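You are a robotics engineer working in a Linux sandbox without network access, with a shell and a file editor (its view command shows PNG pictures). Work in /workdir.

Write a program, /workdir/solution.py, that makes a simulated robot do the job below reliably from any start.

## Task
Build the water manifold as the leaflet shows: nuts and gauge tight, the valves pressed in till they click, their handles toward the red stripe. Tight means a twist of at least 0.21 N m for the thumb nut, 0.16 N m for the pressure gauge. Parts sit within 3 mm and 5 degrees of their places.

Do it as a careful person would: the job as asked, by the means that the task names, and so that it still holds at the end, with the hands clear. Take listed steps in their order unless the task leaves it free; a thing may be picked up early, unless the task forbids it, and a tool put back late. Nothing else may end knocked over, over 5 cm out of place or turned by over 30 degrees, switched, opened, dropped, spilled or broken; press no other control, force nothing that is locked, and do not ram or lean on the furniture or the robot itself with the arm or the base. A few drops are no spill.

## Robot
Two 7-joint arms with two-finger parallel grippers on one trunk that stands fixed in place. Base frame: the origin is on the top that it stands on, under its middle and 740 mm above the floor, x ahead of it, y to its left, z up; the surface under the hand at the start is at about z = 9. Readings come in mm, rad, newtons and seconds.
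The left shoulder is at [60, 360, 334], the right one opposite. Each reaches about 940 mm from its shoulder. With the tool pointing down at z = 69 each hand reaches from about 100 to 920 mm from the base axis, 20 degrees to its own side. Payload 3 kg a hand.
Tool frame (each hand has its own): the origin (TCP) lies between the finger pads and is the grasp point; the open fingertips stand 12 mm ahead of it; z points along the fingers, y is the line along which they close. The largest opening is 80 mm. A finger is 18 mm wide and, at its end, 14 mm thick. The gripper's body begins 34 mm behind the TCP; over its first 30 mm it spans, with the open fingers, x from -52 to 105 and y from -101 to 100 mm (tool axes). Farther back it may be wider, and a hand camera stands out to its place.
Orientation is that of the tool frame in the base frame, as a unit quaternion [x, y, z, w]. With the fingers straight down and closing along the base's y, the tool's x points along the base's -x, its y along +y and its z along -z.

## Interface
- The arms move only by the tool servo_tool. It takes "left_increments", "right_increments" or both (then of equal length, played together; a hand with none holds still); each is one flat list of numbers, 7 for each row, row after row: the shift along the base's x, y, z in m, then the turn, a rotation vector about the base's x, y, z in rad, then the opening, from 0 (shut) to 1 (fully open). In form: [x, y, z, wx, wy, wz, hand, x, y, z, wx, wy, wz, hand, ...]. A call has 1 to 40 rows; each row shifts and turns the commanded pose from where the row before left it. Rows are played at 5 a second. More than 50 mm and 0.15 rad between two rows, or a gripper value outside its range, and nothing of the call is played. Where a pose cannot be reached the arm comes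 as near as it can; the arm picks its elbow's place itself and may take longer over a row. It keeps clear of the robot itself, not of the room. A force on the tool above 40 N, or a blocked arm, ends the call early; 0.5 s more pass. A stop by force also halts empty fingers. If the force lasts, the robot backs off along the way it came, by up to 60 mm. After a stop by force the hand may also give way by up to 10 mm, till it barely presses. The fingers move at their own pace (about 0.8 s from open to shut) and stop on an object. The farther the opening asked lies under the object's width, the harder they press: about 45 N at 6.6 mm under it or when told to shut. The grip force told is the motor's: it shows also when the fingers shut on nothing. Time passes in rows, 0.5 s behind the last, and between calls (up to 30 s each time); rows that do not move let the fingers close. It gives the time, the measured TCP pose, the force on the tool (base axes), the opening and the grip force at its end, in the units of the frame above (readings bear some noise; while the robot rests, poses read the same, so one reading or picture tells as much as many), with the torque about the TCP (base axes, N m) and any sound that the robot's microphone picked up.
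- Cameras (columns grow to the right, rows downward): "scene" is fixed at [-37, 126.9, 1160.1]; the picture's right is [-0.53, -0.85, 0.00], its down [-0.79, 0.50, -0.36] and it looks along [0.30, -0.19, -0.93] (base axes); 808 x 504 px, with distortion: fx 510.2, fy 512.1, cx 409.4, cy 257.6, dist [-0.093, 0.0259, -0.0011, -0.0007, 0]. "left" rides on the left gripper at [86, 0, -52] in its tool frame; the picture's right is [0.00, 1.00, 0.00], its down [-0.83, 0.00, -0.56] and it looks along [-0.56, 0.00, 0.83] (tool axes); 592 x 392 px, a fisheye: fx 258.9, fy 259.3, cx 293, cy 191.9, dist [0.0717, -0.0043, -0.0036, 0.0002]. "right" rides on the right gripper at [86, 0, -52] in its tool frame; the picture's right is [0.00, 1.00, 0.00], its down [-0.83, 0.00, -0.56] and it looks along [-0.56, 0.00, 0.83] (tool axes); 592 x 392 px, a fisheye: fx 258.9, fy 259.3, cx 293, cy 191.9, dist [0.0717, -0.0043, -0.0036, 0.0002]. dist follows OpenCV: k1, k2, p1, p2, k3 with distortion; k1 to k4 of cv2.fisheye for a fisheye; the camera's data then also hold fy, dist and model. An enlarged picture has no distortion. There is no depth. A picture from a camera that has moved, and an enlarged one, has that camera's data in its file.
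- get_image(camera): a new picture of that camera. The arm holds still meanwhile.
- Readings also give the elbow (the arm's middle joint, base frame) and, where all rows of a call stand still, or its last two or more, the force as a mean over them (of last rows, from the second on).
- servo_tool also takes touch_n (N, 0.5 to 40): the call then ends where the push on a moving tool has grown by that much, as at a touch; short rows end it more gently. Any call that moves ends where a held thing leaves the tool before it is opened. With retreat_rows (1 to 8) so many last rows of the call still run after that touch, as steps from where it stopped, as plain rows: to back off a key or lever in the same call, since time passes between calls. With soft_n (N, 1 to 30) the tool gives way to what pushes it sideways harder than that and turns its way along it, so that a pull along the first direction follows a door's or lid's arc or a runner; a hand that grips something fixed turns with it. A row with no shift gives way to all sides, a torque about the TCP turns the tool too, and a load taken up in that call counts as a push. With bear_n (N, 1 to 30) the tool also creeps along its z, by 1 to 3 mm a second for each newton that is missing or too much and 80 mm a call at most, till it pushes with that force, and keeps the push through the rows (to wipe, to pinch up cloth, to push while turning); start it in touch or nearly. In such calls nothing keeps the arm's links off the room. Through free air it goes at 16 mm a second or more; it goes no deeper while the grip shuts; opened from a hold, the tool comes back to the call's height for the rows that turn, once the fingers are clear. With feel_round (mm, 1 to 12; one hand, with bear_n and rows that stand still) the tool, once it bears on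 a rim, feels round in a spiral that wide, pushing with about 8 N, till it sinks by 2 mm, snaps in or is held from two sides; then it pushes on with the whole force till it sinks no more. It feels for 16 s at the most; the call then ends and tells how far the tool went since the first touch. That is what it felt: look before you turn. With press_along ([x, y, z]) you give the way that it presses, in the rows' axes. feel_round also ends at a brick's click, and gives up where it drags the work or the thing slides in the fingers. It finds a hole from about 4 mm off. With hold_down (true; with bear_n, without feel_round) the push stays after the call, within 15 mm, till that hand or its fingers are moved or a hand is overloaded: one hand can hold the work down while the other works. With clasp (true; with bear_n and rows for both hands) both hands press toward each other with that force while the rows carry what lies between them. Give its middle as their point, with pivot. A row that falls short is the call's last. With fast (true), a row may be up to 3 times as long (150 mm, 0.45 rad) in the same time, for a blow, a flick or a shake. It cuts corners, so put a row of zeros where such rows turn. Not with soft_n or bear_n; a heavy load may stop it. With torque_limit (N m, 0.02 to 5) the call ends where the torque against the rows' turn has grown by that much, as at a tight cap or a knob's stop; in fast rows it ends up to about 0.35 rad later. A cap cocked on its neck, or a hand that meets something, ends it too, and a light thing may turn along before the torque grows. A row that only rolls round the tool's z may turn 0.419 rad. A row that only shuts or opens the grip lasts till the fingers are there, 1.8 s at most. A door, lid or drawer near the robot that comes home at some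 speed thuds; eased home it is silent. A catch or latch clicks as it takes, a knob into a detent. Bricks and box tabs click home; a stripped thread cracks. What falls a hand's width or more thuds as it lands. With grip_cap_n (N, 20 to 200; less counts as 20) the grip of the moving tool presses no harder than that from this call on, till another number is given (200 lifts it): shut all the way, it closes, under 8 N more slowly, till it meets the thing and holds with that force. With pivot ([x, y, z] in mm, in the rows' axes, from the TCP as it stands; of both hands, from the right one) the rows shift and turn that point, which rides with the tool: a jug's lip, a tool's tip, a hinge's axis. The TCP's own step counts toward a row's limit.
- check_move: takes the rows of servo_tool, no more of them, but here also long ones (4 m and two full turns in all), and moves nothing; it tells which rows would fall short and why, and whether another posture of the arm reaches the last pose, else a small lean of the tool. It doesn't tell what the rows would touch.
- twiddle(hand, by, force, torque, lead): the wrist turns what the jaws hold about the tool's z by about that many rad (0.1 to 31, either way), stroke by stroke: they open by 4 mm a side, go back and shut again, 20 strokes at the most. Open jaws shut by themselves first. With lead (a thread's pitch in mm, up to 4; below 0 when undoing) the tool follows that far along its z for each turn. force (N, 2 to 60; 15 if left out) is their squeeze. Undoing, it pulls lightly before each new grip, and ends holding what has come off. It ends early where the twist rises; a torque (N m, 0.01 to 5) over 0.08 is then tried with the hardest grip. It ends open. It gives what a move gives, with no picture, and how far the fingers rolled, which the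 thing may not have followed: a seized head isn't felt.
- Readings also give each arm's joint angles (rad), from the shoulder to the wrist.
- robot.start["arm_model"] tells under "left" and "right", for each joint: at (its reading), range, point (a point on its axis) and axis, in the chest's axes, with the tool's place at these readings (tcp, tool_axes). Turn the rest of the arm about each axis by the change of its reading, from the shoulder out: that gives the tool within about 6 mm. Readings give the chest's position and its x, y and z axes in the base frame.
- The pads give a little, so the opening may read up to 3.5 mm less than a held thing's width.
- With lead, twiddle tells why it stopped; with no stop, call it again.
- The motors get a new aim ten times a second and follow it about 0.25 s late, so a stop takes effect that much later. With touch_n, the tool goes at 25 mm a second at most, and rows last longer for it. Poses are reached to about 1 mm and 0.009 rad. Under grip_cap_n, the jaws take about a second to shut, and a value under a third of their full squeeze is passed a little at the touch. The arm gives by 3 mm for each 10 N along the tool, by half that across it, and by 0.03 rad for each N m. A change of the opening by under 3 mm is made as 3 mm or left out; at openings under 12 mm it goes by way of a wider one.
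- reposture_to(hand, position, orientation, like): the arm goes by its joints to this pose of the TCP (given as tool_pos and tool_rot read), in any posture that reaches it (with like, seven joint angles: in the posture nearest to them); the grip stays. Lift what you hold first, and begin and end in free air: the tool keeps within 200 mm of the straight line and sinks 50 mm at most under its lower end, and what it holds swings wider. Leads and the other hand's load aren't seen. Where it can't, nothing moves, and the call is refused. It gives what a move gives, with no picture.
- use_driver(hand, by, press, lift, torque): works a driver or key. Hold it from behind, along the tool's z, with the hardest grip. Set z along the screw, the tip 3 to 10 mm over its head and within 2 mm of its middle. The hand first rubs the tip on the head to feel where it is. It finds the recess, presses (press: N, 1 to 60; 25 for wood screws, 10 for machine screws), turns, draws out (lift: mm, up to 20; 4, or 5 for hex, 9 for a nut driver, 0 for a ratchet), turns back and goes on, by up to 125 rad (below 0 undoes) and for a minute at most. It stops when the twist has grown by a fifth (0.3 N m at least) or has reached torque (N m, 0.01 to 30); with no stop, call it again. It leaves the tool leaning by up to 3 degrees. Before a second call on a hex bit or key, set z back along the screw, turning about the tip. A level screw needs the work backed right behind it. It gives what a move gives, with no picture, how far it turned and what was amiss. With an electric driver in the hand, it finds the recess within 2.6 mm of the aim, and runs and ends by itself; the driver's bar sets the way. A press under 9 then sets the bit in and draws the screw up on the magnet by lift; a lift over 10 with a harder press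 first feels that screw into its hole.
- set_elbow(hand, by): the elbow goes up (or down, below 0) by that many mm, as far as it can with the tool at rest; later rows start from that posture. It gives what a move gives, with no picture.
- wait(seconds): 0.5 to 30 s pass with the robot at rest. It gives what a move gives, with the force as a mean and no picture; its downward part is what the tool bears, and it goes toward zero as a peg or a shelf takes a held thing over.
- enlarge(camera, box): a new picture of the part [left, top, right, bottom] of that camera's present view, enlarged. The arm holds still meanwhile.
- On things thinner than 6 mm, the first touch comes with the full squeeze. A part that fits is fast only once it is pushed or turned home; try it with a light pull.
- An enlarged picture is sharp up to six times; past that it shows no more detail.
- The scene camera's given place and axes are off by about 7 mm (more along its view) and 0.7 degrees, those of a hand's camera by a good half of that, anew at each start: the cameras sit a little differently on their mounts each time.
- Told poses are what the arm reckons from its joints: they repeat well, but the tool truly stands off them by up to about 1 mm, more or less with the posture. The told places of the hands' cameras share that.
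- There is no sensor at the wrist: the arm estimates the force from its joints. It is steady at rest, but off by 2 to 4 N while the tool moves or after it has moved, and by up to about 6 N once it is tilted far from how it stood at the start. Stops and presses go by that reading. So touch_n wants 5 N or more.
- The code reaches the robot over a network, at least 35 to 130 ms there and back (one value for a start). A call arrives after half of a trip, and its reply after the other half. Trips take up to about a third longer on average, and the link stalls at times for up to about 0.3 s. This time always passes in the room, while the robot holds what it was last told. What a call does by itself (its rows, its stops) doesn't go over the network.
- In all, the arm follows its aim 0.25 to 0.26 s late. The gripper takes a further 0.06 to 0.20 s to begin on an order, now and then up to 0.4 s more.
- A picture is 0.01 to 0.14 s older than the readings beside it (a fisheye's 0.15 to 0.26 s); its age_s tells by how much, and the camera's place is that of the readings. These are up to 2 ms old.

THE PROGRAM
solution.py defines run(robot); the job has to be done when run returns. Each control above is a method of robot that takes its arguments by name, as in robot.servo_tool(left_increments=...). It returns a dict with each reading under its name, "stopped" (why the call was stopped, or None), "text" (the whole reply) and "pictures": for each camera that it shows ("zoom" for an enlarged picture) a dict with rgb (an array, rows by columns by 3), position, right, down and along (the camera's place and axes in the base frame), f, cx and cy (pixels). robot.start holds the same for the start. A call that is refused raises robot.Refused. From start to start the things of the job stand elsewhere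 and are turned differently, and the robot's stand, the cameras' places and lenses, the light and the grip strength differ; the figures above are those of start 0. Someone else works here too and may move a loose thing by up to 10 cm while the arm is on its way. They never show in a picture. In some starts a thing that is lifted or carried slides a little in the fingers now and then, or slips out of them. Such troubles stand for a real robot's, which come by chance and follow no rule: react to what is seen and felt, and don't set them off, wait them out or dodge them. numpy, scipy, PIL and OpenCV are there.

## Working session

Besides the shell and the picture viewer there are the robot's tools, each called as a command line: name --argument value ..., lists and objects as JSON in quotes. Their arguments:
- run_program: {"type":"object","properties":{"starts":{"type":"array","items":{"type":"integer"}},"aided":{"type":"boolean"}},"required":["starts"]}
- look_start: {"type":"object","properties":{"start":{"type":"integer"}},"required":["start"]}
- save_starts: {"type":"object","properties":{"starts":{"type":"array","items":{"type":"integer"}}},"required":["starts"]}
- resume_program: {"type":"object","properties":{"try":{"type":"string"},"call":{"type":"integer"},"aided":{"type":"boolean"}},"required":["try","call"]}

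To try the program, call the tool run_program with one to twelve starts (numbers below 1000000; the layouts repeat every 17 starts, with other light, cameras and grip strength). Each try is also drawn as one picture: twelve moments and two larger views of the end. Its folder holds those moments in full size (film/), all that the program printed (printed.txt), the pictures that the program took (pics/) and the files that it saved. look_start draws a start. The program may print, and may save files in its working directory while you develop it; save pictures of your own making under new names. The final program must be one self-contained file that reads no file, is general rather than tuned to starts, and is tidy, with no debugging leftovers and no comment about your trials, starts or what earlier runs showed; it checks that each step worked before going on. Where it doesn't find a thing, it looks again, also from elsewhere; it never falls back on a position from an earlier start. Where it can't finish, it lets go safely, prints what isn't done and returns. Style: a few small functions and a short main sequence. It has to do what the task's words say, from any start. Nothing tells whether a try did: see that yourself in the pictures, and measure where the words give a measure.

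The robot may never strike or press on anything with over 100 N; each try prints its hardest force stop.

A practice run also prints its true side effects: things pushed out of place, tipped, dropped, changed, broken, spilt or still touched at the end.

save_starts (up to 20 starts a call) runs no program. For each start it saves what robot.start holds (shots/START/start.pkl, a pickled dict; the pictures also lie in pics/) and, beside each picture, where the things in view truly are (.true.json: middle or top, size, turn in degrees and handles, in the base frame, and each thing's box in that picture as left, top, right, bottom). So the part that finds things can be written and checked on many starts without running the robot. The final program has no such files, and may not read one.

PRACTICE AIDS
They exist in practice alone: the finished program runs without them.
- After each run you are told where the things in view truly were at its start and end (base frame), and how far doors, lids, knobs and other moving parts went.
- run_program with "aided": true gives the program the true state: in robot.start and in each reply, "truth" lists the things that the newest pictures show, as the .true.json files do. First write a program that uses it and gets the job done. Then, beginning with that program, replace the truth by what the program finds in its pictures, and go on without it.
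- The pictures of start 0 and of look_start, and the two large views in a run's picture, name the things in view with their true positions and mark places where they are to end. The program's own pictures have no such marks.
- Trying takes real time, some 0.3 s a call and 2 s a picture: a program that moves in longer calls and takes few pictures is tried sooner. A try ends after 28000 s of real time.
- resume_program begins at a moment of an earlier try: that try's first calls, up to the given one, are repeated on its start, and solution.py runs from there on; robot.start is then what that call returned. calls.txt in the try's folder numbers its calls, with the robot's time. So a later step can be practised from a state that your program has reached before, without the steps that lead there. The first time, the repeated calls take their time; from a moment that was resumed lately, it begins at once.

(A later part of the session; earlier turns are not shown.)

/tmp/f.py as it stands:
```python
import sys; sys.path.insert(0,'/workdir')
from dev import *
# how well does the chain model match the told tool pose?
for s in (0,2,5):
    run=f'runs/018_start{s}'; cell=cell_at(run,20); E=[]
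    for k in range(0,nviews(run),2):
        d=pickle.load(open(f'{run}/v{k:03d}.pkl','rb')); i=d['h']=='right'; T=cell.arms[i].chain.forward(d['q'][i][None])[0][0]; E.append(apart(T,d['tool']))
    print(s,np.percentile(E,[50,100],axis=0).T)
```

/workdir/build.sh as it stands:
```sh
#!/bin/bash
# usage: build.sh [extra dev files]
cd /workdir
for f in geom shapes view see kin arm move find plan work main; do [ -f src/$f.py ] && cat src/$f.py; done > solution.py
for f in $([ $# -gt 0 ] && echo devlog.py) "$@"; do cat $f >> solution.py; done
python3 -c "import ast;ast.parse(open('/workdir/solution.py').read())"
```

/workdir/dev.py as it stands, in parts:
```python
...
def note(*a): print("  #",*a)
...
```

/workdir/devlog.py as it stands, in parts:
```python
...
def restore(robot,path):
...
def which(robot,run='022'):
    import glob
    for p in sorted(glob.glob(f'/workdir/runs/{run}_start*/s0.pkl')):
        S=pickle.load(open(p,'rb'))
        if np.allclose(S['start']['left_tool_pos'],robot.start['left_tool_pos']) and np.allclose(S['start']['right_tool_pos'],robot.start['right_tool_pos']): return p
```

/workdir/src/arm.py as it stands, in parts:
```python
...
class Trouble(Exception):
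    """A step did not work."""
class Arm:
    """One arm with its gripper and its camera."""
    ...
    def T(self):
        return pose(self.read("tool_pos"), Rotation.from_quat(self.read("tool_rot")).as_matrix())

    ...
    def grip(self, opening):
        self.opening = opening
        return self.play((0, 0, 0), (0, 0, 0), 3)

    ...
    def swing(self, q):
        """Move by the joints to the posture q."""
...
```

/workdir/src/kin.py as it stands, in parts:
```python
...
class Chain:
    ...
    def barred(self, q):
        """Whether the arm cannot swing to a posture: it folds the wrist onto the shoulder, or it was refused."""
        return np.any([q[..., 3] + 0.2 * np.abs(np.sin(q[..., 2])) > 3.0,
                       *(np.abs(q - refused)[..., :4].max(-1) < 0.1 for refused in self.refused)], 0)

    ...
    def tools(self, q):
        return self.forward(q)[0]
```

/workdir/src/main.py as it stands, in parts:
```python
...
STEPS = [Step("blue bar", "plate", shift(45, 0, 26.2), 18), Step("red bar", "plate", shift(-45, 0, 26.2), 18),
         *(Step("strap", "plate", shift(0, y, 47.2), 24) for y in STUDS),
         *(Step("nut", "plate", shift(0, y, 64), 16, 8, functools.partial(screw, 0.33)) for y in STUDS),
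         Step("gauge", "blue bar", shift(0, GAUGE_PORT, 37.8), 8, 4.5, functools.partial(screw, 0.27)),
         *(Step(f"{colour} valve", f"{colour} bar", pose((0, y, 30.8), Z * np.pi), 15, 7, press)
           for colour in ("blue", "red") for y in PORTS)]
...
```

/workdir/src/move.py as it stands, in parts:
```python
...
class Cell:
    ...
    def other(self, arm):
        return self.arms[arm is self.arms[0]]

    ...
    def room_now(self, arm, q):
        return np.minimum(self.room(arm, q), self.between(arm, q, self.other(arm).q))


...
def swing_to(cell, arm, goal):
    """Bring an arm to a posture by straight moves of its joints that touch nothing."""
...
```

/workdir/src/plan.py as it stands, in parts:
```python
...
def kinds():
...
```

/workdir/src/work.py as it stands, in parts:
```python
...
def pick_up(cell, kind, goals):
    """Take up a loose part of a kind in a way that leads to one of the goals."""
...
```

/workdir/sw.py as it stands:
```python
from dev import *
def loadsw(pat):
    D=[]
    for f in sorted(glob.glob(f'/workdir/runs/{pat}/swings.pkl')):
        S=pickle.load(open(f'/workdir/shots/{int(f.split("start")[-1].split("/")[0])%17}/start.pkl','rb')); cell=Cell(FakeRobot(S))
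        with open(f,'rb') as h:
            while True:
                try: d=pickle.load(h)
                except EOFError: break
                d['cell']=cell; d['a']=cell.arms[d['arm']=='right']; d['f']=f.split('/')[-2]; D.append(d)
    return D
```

```bash
cd /workdir && export OMP_NUM_THREADS=1 OPENBLAS_NUM_THREADS=1; cat > a_.py <<'E'
from sw import *
D=loadsw('024_*')
for d in D:
    c=d['a'].chain; r=np.minimum(d['q1']-c.low,c.high-d['q1'])+.03
    if r.min()<0.14 or d['ok'] and np.abs(d['q2']-d['q1']).max()>.25:
        print('ok ' if d['ok'] else 'REF',d['f'][9:],d['n'],d['load'],'j%d %.2f'%(r.argmin()+1,r.min()),'dq %.1f'%np.abs(d['q1']-d['q0']).max(),(d['q2']-d['q1']).round(2) if d['ok'] else '')
E
python3 a_.py | sed 's/  */ /g' | head -70; cat t7.py | head -50
```

```text
ok 0 292 None j4 0.10 dq 1.7 [-0.06 0. 0.06 -0. 0.01 0. 0. ]
REF 0 303 nut j6 0.04 dq 2.7 
REF 0 306 nut j6 0.03 dq 1.0 
ok 0 457 None j4 0.07 dq 1.7 [ 0.02 0.01 -0.02 -0. -0.01 0. 0. ]
REF 0 464 None j5 0.04 dq 2.8 
ok 0 465 None j4 0.12 dq 1.7 [-0.04 0. 0.04 0. -0.01 0.01 0.01]
ok 0 480 blue valve j6 0.13 dq 0.7 [ 0.02 -0. -0.01 0. 0. -0. 0. ]
ok 0 481 blue valve j6 0.10 dq 0.6 [-0.01 0.01 0.01 -0. -0.01 0. -0. ]
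ok 0 808 None j6 0.11 dq 1.2 [-0. 0. 0.01 -0. -0. 0. 0.01]
ok 0 893 None j4 0.66 dq 0.5 [-0.32 -0. 0.32 0. 0.01 -0.01 -0.01]
ok 1 116 red bar j6 0.13 dq 0.6 [-0.06 0. 0.05 0. -0.02 0. 0.02]
ok 1 129 None j4 0.14 dq 0.8 [-0. 0. -0. 0. -0.01 -0.01 0.01]
ok 1 231 strap j4 0.11 dq 0.5 [-0.01 0. 0.01 0. 0.01 -0.01 -0. ]
REF 1 266 nut j6 0.05 dq 0.9 
ok 1 297 None j4 0.42 dq 0.5 [-0.29 0. 0.29 -0. 0. 0. -0.01]
REF 10 156 red bar j6 0.03 dq 1.7 
REF 10 182 red bar j6 0.08 dq 1.7 
REF 10 211 red bar j6 0.10 dq 1.1 
ok 10 237 red bar j6 0.08 dq 0.7 [-0.02 0.02 0.03 0.01 -0.04 -0.01 0.05]
REF 10 238 red bar j6 0.12 dq 0.4 
ok 10 240 red bar j6 0.06 dq 0.2 [ 0.04 -0. -0.05 -0. 0.01 0. -0.01]
ok 10 241 red bar j6 0.06 dq 0.2 [ 0.05 0.01 -0.05 0.01 -0.02 -0. 0.03]
ok 10 242 red bar j6 0.08 dq 0.1 [ 0.01 0.01 -0. 0. -0.01 -0. 0.02]
ok 10 243 red bar j6 0.04 dq 0.6 [ 0. 0. 0. 0. -0.01 -0. 0.01]
ok 10 281 strap j4 0.12 dq 0.9 [-0.01 -0. 0.01 0. 0.01 -0. -0. ]
ok 10 680 None j2 0.63 dq 0.8 [-0.5 0.2 0.13 0.02 0.18 -0.05 -0.38]
ok 10 774 None j4 0.08 dq 1.3 [-0. -0. -0. -0. -0. 0. -0.]
ok 11 24 None j2 0.66 dq 0.6 [-0.61 0.25 0.23 -0. 0.44 0. -0.42]
ok 11 92 blue bar j4 0.11 dq 0.7 [-0.01 0. 0.01 0. 0.01 -0. -0. ]
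ok 11 103 blue bar j4 0.11 dq 0.1 [ 0.06 0. -0.06 0. -0.02 -0.01 0.01]
ok 11 146 blue bar j4 0.05 dq 1.2 [ 0.01 0. -0.02 -0. -0.01 0. 0. ]
ok 11 147 blue bar j4 0.09 dq 0.4 [ 0.01 0. -0.01 -0. -0.01 0. 0.01]
ok 11 158 blue bar j4 0.09 dq 0.0 [-0. -0. 0. 0. 0.01 -0. -0.01]
ok 11 204 blue bar j4 0.09 dq 0.9 [-0.01 0. 0.01 -0. 0.01 -0. -0.01]
REF 12 306 nut j6 0.04 dq 1.2 
REF 12 358 nut j6 0.05 dq 1.1 
ok 12 367 None j4 0.08 dq 0.9 [-0.02 -0.01 0.03 0. 0.02 -0.01 -0.02]
ok 14 268 None j4 0.14 dq 1.0 [-0.06 0. 0.06 -0. -0.01 0. 0. ]
REF 14 278 nut j6 0.03 dq 2.6 
ok 14 561 blue valve j6 0.03 dq 1.1 [ 0.03 -0. -0.04 -0. -0.01 -0.01 0.01]
ok 14 601 None j4 0.43 dq 1.9 [-0.3 0. 0.3 -0. 0.01 0.01 -0.01]
ok 15 138 None j4 0.12 dq 1.1 [ 0.07 0. -0.06 0. 0.03 -0. -0.02]
ok 15 149 strap j4 0.48 dq 0.6 [-0.36 -0. 0.36 0. -0.02 -0. 0.02]
ok 15 228 None j4 0.12 dq 2.0 [-0.12 0. 0.12 -0. 0.01 0.01 -0.01]
ok 15 267 None j4 0.52 dq 2.2 [-0.37 0. 0.37 -0. -0. 0. -0. ]
REF 15 281 nut j6 0.03 dq 2.6 
ok 15 380 None j7 0.46 dq 2.4 [-0.46 -0. 0.46 0. -0. -0. 0. ]
ok 15 586 None j7 0.06 dq 1.0 [-0. 0.02 -0. -0.01 -0.11 0.01 0.09]
ok 15 711 None j4 0.13 dq 0.9 [ 0.01 0. -0.01 0. -0. -0. 0. ]
ok 15 744 None j6 0.11 dq 0.6 [-0. 0. 0. -0. -0.02 0.01 0.01]
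ok 16 64 None j2 0.33 dq 1.0 [ 1.02 0.3 -0.23 -0.05 -0.34 0.2 0.79]
ok 16 86 blue bar j6 0.05 dq 1.1 [ 0.07 -0.02 -0.05 -0.01 -0.03 0.03 0.01]
REF 16 89 blue bar j4 0.13 dq 1.7 
REF 16 92 blue bar j4 0.13 dq 1.6 
REF 16 95 blue bar j4 0.13 dq 1.8 
REF 16 98 blue bar j4 0.13 dq 1.7 
REF 16 100 blue bar j4 0.13 dq 1.6 
ok 3 95 None j2 0.55 dq 0.6 [-0.3 0.17 0.06 -0.02 0.13 0.07 -0.25]
ok 3 156 blue bar j6 0.10 dq 1.2 [-0. 0.01 -0. -0. -0.01 0. -0. ]
ok 3 211 red bar j4 0.11 dq 1.3 [-0.01 -0.01 0.01 0. 0.01 0. -0.01]
ok 3 213 red bar j4 0.14 dq 0.3 [-0. -0. 0. 0. 0. 0. -0.]
REF 3 250 strap j6 0.09 dq 2.8 
REF 3 251 strap j6 0.10 dq 2.8 
REF 3 253 strap j6 0.06 dq 2.7 
ok 3 256 strap j6 0.08 dq 1.2 [-0.01 0. 0.01 -0. 0. -0. -0.01]
ok 3 353 None j4 0.11 dq 0.9 [-0.03 -0. 0.03 0. 0. -0.02 0. ]
ok 3 355 None j6 0.10 dq 1.2 [ 0.04 0.01 -0.05 0.01 0.04 -0.01 -0.05]
ok 3 367 nut j6 0.09 dq 1.2 [-0.01 -0. 0.01 0. 0.01 -0. -0.01]
ok 3 523 None j4 0.08 dq 0.7 [ 0.03 0. -0.03 -0. -0.02 -0.01 0.01]
ok 3 853 None j4 0.09 dq 0.5 [-0. 0. 0. 0. 0. -0. 0.]
def run(robot):
    cell=restore(robot,which(robot)); rng=np.random.default_rng(int(abs(robot.start['left_tool_pos'][0])*10))
    for a in cell.arms: a.opening=a.gap
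    sw=Arm.swing
    def bis(self,q):
        try: return sw(self,q)
        except Trouble as e:
            if 'refused' not in str(e): raise
        hi=q
        for k in range(5):
            mid=(self.q+hi)/2
            if np.abs(mid-self.q).max()<0.02: break
            try:
                sw(self,mid)
            except Trouble: hi=mid; continue
            try: return sw(self,q)
            except Trouble: pass
        raise Trouble('refused for good')
    Arm.swing=bis
    t0=time.time()
    for a in cell.arms: a.grip(35)
    while time.time()-t0<900:
        arm=cell.arms[rng.integers(2)]
        for rep in range(6):
            u=rng.random(); s=arm.chain.point[1]; n=40
            if u<0.6:
                r=rng.uniform(200,370,n); an=rng.uniform(-1.7,1.7,n); P=np.c_[s[0]+r*np.cos(an),s[1]+r*np.sin(an),rng.uniform(70,170,n)]
                Ts=np.array([pose(p)@pose(turn=rng.normal(size=3)*[.25,.25,0])@spin(Z,rng.uniform(0,6.3))@DOWN for p in P])
            elif u<0.85:
                P=rng.uniform((280,-170,130),(470,170,270),(n,3))
                Ts=np.array([pose(p)@spin(Z,heading(p-s)+rng.normal()*.6)@spin(Y,-rng.uniform(0.5,1.9))@DOWN@spin(Z,rng.uniform(0,6.3)) for p in P])
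            else:
                P=rng.uniform((150,-500,80),(600,500,200),(n,3))
                Ts=np.array([pose(p)@pose(turn=rng.normal(size=3)*[.4,.4,0])@spin(Z,rng.uniform(0,6.3))@DOWN for p in P])
            q,c=arm.chain.solve(Ts); ok=(c<25)&(cell.room(arm,q)>18)
            if not ok.any(): continue
            try: travel(cell,arm,q[ok][0]); note('goal reached',u)
            except Trouble as e: note('goal FAILED',u,e)
    print('done',len(_SW),sum(not d['ok'] for d in _SW))
```

```bash
cd /workdir && cat > t8.py <<'E'
def run(robot):
    path=which(robot,'024'); cell=restore(robot,path); s=int(path.split('start')[1].split('/')[0]); rng=np.random.default_rng(s)
    for a in cell.arms: a.opening=a.gap
    sw=Arm.swing
    def bis(self,q):
        for rep in range(6):
            q0=self.q
            for f in (1,.85,.7,.55,.4,.25,.12):
                try: sw(self,q0+f*(q-q0)); break
                except Trouble as e:
                    self.chain.refused=[]
                    if 'refused' not in str(e): raise
            else: raise Trouble('refused for good')
            if f==1: return
            note('PARTLY',f)
        raise Trouble('refused for good (creeping)')
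    Arm.swing=bis
    name={4:'nut',14:'blue bar',15:None,16:'blue bar'}[s]
    arm=cell.arms[0]
    if name:
        st=[t for t in STEPS if t.name==name][0]; pick_up(cell,kinds()[name],cell.plate.T@st.seat@kinds()[name].turns); arm=max(cell.arms,key=lambda a:bool(a.load))
    else: arm.grip(30)
    o=cell.other(arm); sg=1 if o.name=='left' else -1
    with contextlib.suppress(Trouble): swing_to(cell,o,np.array([sg*1.0,-.5,0,2.4,0,1.24,0]))
    t0=time.time()
    while time.time()-t0<600:
        q=rng.uniform((-.9,-.4,-1.2,1.9,-2.75,-.52,-3),(.9,.6,1.2,2.8,2.75,.9,1.5),(60,7))
        P=arm.chain.tools(q)[:,:3,3]; ok=(P[:,2]>150)&(P[:,2]<420)&(P[:,0]>250)&(np.abs(q-arm.q).max(1)<2.4)&~arm.chain.barred(q)
        q=q[ok]
        for g in q:
            way=np.linspace(arm.q,g,25); P=arm.chain.tools(way)[:,:3,3]
            if P[:,2].min()>P[[0,-1],2].min()-30 and norm(P-np.linspace(P[0],P[-1],25),axis=1).max()<165 and cell.room_now(arm,way)[3:].min()>25:
                try: arm.swing(g); note('goal reached')
                except Trouble as e: note('goal FAILED',e)
                break
    print('done',len(_SW),sum(not d['ok'] for d in _SW))
E
./build.sh t8.py
```

```text
(no output)
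```

run_program --starts '[4,14,15]'

```text
start 4: the program ran to its end; ended at 831 s after 347 calls; force stops 0; side effects: mf nut2 on the floor; picture: runs/025_start4/film.png
truly, at the start (base frame, mm): hot water manifold middle [451.0, 374.0, 23.0], turned -2.0 degrees; cold water manifold middle [336.0, 260.0, 23.0], turned 0.0 degrees; clamp strap middle [306.0, 496.0, 9.0], turned 101.0 degrees; clamp strap middle [616.0, 435.0, 9.0], turned 87.0 degrees; hot outlet valve middle [526.0, -131.0, 12.0], turned 173.0 degrees; hot outlet valve middle [524.0, -479.0, 12.0], turned -176.0 degrees; hot outlet valve middle [568.0, -258.0, 12.0], turned -172.0 degrees; cold outlet valve middle [223.0, -422.0, 12.0], turned 176.0 degrees; cold outlet valve middle [589.0, -358.0, 12.0], turned -57.0 degrees; cold outlet valve middle [513.0, 57.0, 12.0], turned -95.0 degrees; thumb nut middle [435.0, -294.0, 30.0], turned -128.0 degrees; thumb nut middle [448.0, -376.0, 30.0], turned -99.0 degrees; pressure gauge middle [389.0, -500.0, 21.0], turned -175.0 degrees; manifold leaflet middle [697.0, 18.0, 133.0], turned -88.0 degrees
truly, at the end (base frame, mm): hot water manifold middle [451.0, 374.0, 23.0], turned -2.0 degrees; cold water manifold middle [336.0, 260.0, 23.0], turned 0.0 degrees; clamp strap middle [306.0, 496.0, 9.0], turned 101.0 degrees; clamp strap middle [616.0, 435.0, 9.0], turned 87.0 degrees; hot outlet valve middle [526.0, -131.0, 12.0], turned 173.0 degrees; hot outlet valve middle [524.0, -479.0, 12.0], turned -176.0 degrees; hot outlet valve middle [568.0, -258.0, 12.0], turned -172.0 degrees; cold outlet valve middle [223.0, -422.0, 12.0], turned 176.0 degrees; cold outlet valve middle [589.0, -358.0, 12.0],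 turned -57.0 degrees; cold outlet valve middle [513.0, 57.0, 12.0], turned -95.0 degrees; thumb nut middle [435.0, -294.0, 30.0], turned -128.0 degrees; thumb nut middle [677.0, -689.0, -730.0], turned -91.0 degrees; pressure gauge middle [389.0, -500.0, 21.0], turned -175.0 degrees
done 333 71

start 14: the program ran to its end; ended at 473 s after 395 calls; force stops 0; side effects: mf cold is still touched; picture: runs/025_start14/film.png
truly, at the start (base frame, mm): hot water manifold middle [518.0, 50.0, 23.0], turned -84.0 degrees; cold water manifold middle [231.0, 171.0, 23.0], turned 3.0 degrees; clamp strap middle [515.0, 279.0, 9.0], turned 89.0 degrees; clamp strap middle [327.0, 380.0, 9.0], turned -139.0 degrees; hot outlet valve middle [418.0, -585.0, 12.0], turned -35.0 degrees; hot outlet valve middle [220.0, -521.0, 12.0], turned 41.0 degrees; hot outlet valve middle [546.0, -201.0, 12.0], turned 95.0 degrees; cold outlet valve middle [656.0, -515.0, 12.0], turned 39.0 degrees; cold outlet valve middle [597.0, -350.0, 12.0], turned -98.0 degrees; cold outlet valve middle [468.0, -216.0, 12.0], turned 108.0 degrees; thumb nut middle [403.0, -369.0, 30.0], turned -73.0 degrees; thumb nut middle [470.0, -418.0, 30.0], turned -75.0 degrees; pressure gauge middle [256.0, -362.0, 21.0], turned -81.0 degrees; manifold leaflet middle [701.0, -68.0, 133.0], turned -86.0 degrees
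truly, at the end (base frame, mm): hot water manifold middle [518.0, 50.0, 23.0], turned -84.0 degrees; cold water manifold middle [497.0, -251.0, 275.0], turned 72.0 degrees; clamp strap middle [515.0, 279.0, 9.0], turned 89.0 degrees; clamp strap middle [327.0, 380.0, 9.0], turned -139.0 degrees; hot outlet valve middle [220.0, -521.0, 12.0], turned 41.0 degrees; hot outlet valve middle [546.0, -201.0, 12.0], turned 95.0 degrees; cold outlet valve middle [656.0, -515.0, 12.0], turned 39.0 degrees; cold outlet valve middle [597.0, -350.0, 12.0], turned -98.0 degrees; cold outlet valve middle [468.0, -216.0, 12.0], turned 108.0 degrees; thumb nut middle [470.0, -418.0, 30.0], turned -75.0 degrees; pressure gauge middle [256.0, -362.0, 21.0], turned -81.0 degrees; manifold leaflet middle [701.0, -68.0, 133.0], turned -86.0 degrees
done 381 211

start 15: the program ran to its end; ended at 928 s after 305 calls; force stops 0; side effects: none; picture: runs/025_start15/film.png
truly, at the start (base frame, mm): hot water manifold middle [307.0, 276.0, 23.0], turned 9.0 degrees; cold water manifold middle [341.0, 161.0, 23.0], turned -1.0 degrees; clamp strap middle [390.0, 413.0, 9.0], turned -134.0 degrees; clamp strap middle [633.0, 314.0, 9.0], turned 15.0 degrees; hot outlet valve middle [508.0, -149.0, 12.0], turned -63.0 degrees; hot outlet valve middle [442.0, -291.0, 34.0], turned 111.0 degrees; hot outlet valve middle [472.0, -635.0, 12.0], turned 50.0 degrees; cold outlet valve middle [583.0, -383.0, 12.0], turned 40.0 degrees; cold outlet valve middle [167.0, -574.0, 12.0], turned 147.0 degrees; cold outlet valve middle [351.0, -595.0, 12.0], turned -30.0 degrees; thumb nut middle [455.0, -437.0, 30.0], turned -100.0 degrees; thumb nut middle [373.0, -491.0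, 30.0], turned -82.0 degrees; pressure gauge middle [340.0, -296.0, 21.0], turned -54.0 degrees; manifold leaflet middle [687.0, -71.0, 133.0], turned -94.0 degrees
truly, at the end (base frame, mm): hot water manifold middle [307.0, 276.0, 23.0], turned 9.0 degrees; cold water manifold middle [341.0, 161.0, 23.0], turned -1.0 degrees; clamp strap middle [390.0, 413.0, 9.0], turned -134.0 degrees; clamp strap middle [633.0, 314.0, 9.0], turned 15.0 degrees; hot outlet valve middle [508.0, -149.0, 12.0], turned -63.0 degrees; hot outlet valve middle [442.0, -291.0, 34.0], turned 111.0 degrees; hot outlet valve middle [472.0, -635.0, 12.0], turned 50.0 degrees; cold outlet valve middle [583.0, -383.0, 12.0], turned 40.0 degrees; cold outlet valve middle [167.0, -574.0, 12.0], turned 147.0 degrees; cold outlet valve middle [351.0, -595.0, 12.0], turned -30.0 degrees; thumb nut middle [455.0, -437.0, 30.0], turned -100.0 degrees; thumb nut middle [373.0, -491.0, 30.0], turned -82.0 degrees; pressure gauge middle [340.0, -296.0, 21.0], turned -54.0 degrees; manifold leaflet middle [687.0, -71.0, 133.0], turned -94.0 degrees
done 304 0
```

```bash
cd /workdir && wc -l src/*.py && cat sw.py && cat t8.py
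```

```text
   98 src/arm.py
  161 src/find.py
  116 src/geom.py
   98 src/kin.py
  155 src/main.py
  155 src/move.py
  175 src/plan.py
  147 src/see.py
   81 src/shapes.py
  106 src/view.py
  224 src/work.py
 1516 total
from dev import *
def loadsw(pat):
    D=[]
    for f in sorted(glob.glob(f'/workdir/runs/{pat}/swings.pkl')):
        S=pickle.load(open(f'/workdir/shots/{int(f.split("start")[-1].split("/")[0])%17}/start.pkl','rb')); cell=Cell(FakeRobot(S))
        with open(f,'rb') as h:
            while True:
                try: d=pickle.load(h)
                except EOFError: break
                d['cell']=cell; d['a']=cell.arms[d['arm']=='right']; d['f']=f.split('/')[-2]; D.append(d)
    return D
def run(robot):
    path=which(robot,'024'); cell=restore(robot,path); s=int(path.split('start')[1].split('/')[0]); rng=np.random.default_rng(s)
    for a in cell.arms: a.opening=a.gap
    sw=Arm.swing
    def bis(self,q):
        for rep in range(6):
            q0=self.q
            for f in (1,.85,.7,.55,.4,.25,.12):
                try: sw(self,q0+f*(q-q0)); break
                except Trouble as e:
                    self.chain.refused=[]
                    if 'refused' not in str(e): raise
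            else: raise Trouble('refused for good')
            if f==1: return
            note('PARTLY',f)
        raise Trouble('refused for good (creeping)')
    Arm.swing=bis
    name={4:'nut',14:'blue bar',15:None,16:'blue bar'}[s]
    arm=cell.arms[0]
    if name:
        st=[t for t in STEPS if t.name==name][0]; pick_up(cell,kinds()[name],cell.plate.T@st.seat@kinds()[name].turns); arm=max(cell.arms,key=lambda a:bool(a.load))
    else: arm.grip(30)
    o=cell.other(arm); sg=1 if o.name=='left' else -1
    with contextlib.suppress(Trouble): swing_to(cell,o,np.array([sg*1.0,-.5,0,2.4,0,1.24,0]))
    t0=time.time()
    while time.time()-t0<600:
        q=rng.uniform((-.9,-.4,-1.2,1.9,-2.75,-.52,-3),(.9,.6,1.2,2.8,2.75,.9,1.5),(60,7))
        P=arm.chain.tools(q)[:,:3,3]; ok=(P[:,2]>150)&(P[:,2]<420)&(P[:,0]>250)&(np.abs(q-arm.q).max(1)<2.4)&~arm.chain.barred(q)
        q=q[ok]
        for g in q:
            way=np.linspace(arm.q,g,25); P=arm.chain.tools(way)[:,:3,3]
            if P[:,2].min()>P[[0,-1],2].min()-30 and norm(P-np.linspace(P[0],P[-1],25),axis=1).max()<165 and cell.room_now(arm,way)[3:].min()>25:
                try: arm.swing(g); note('goal reached')
                except Trouble as e: note('goal FAILED',e)
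                break
    print('done',len(_SW),sum(not d['ok'] for d in _SW))
```

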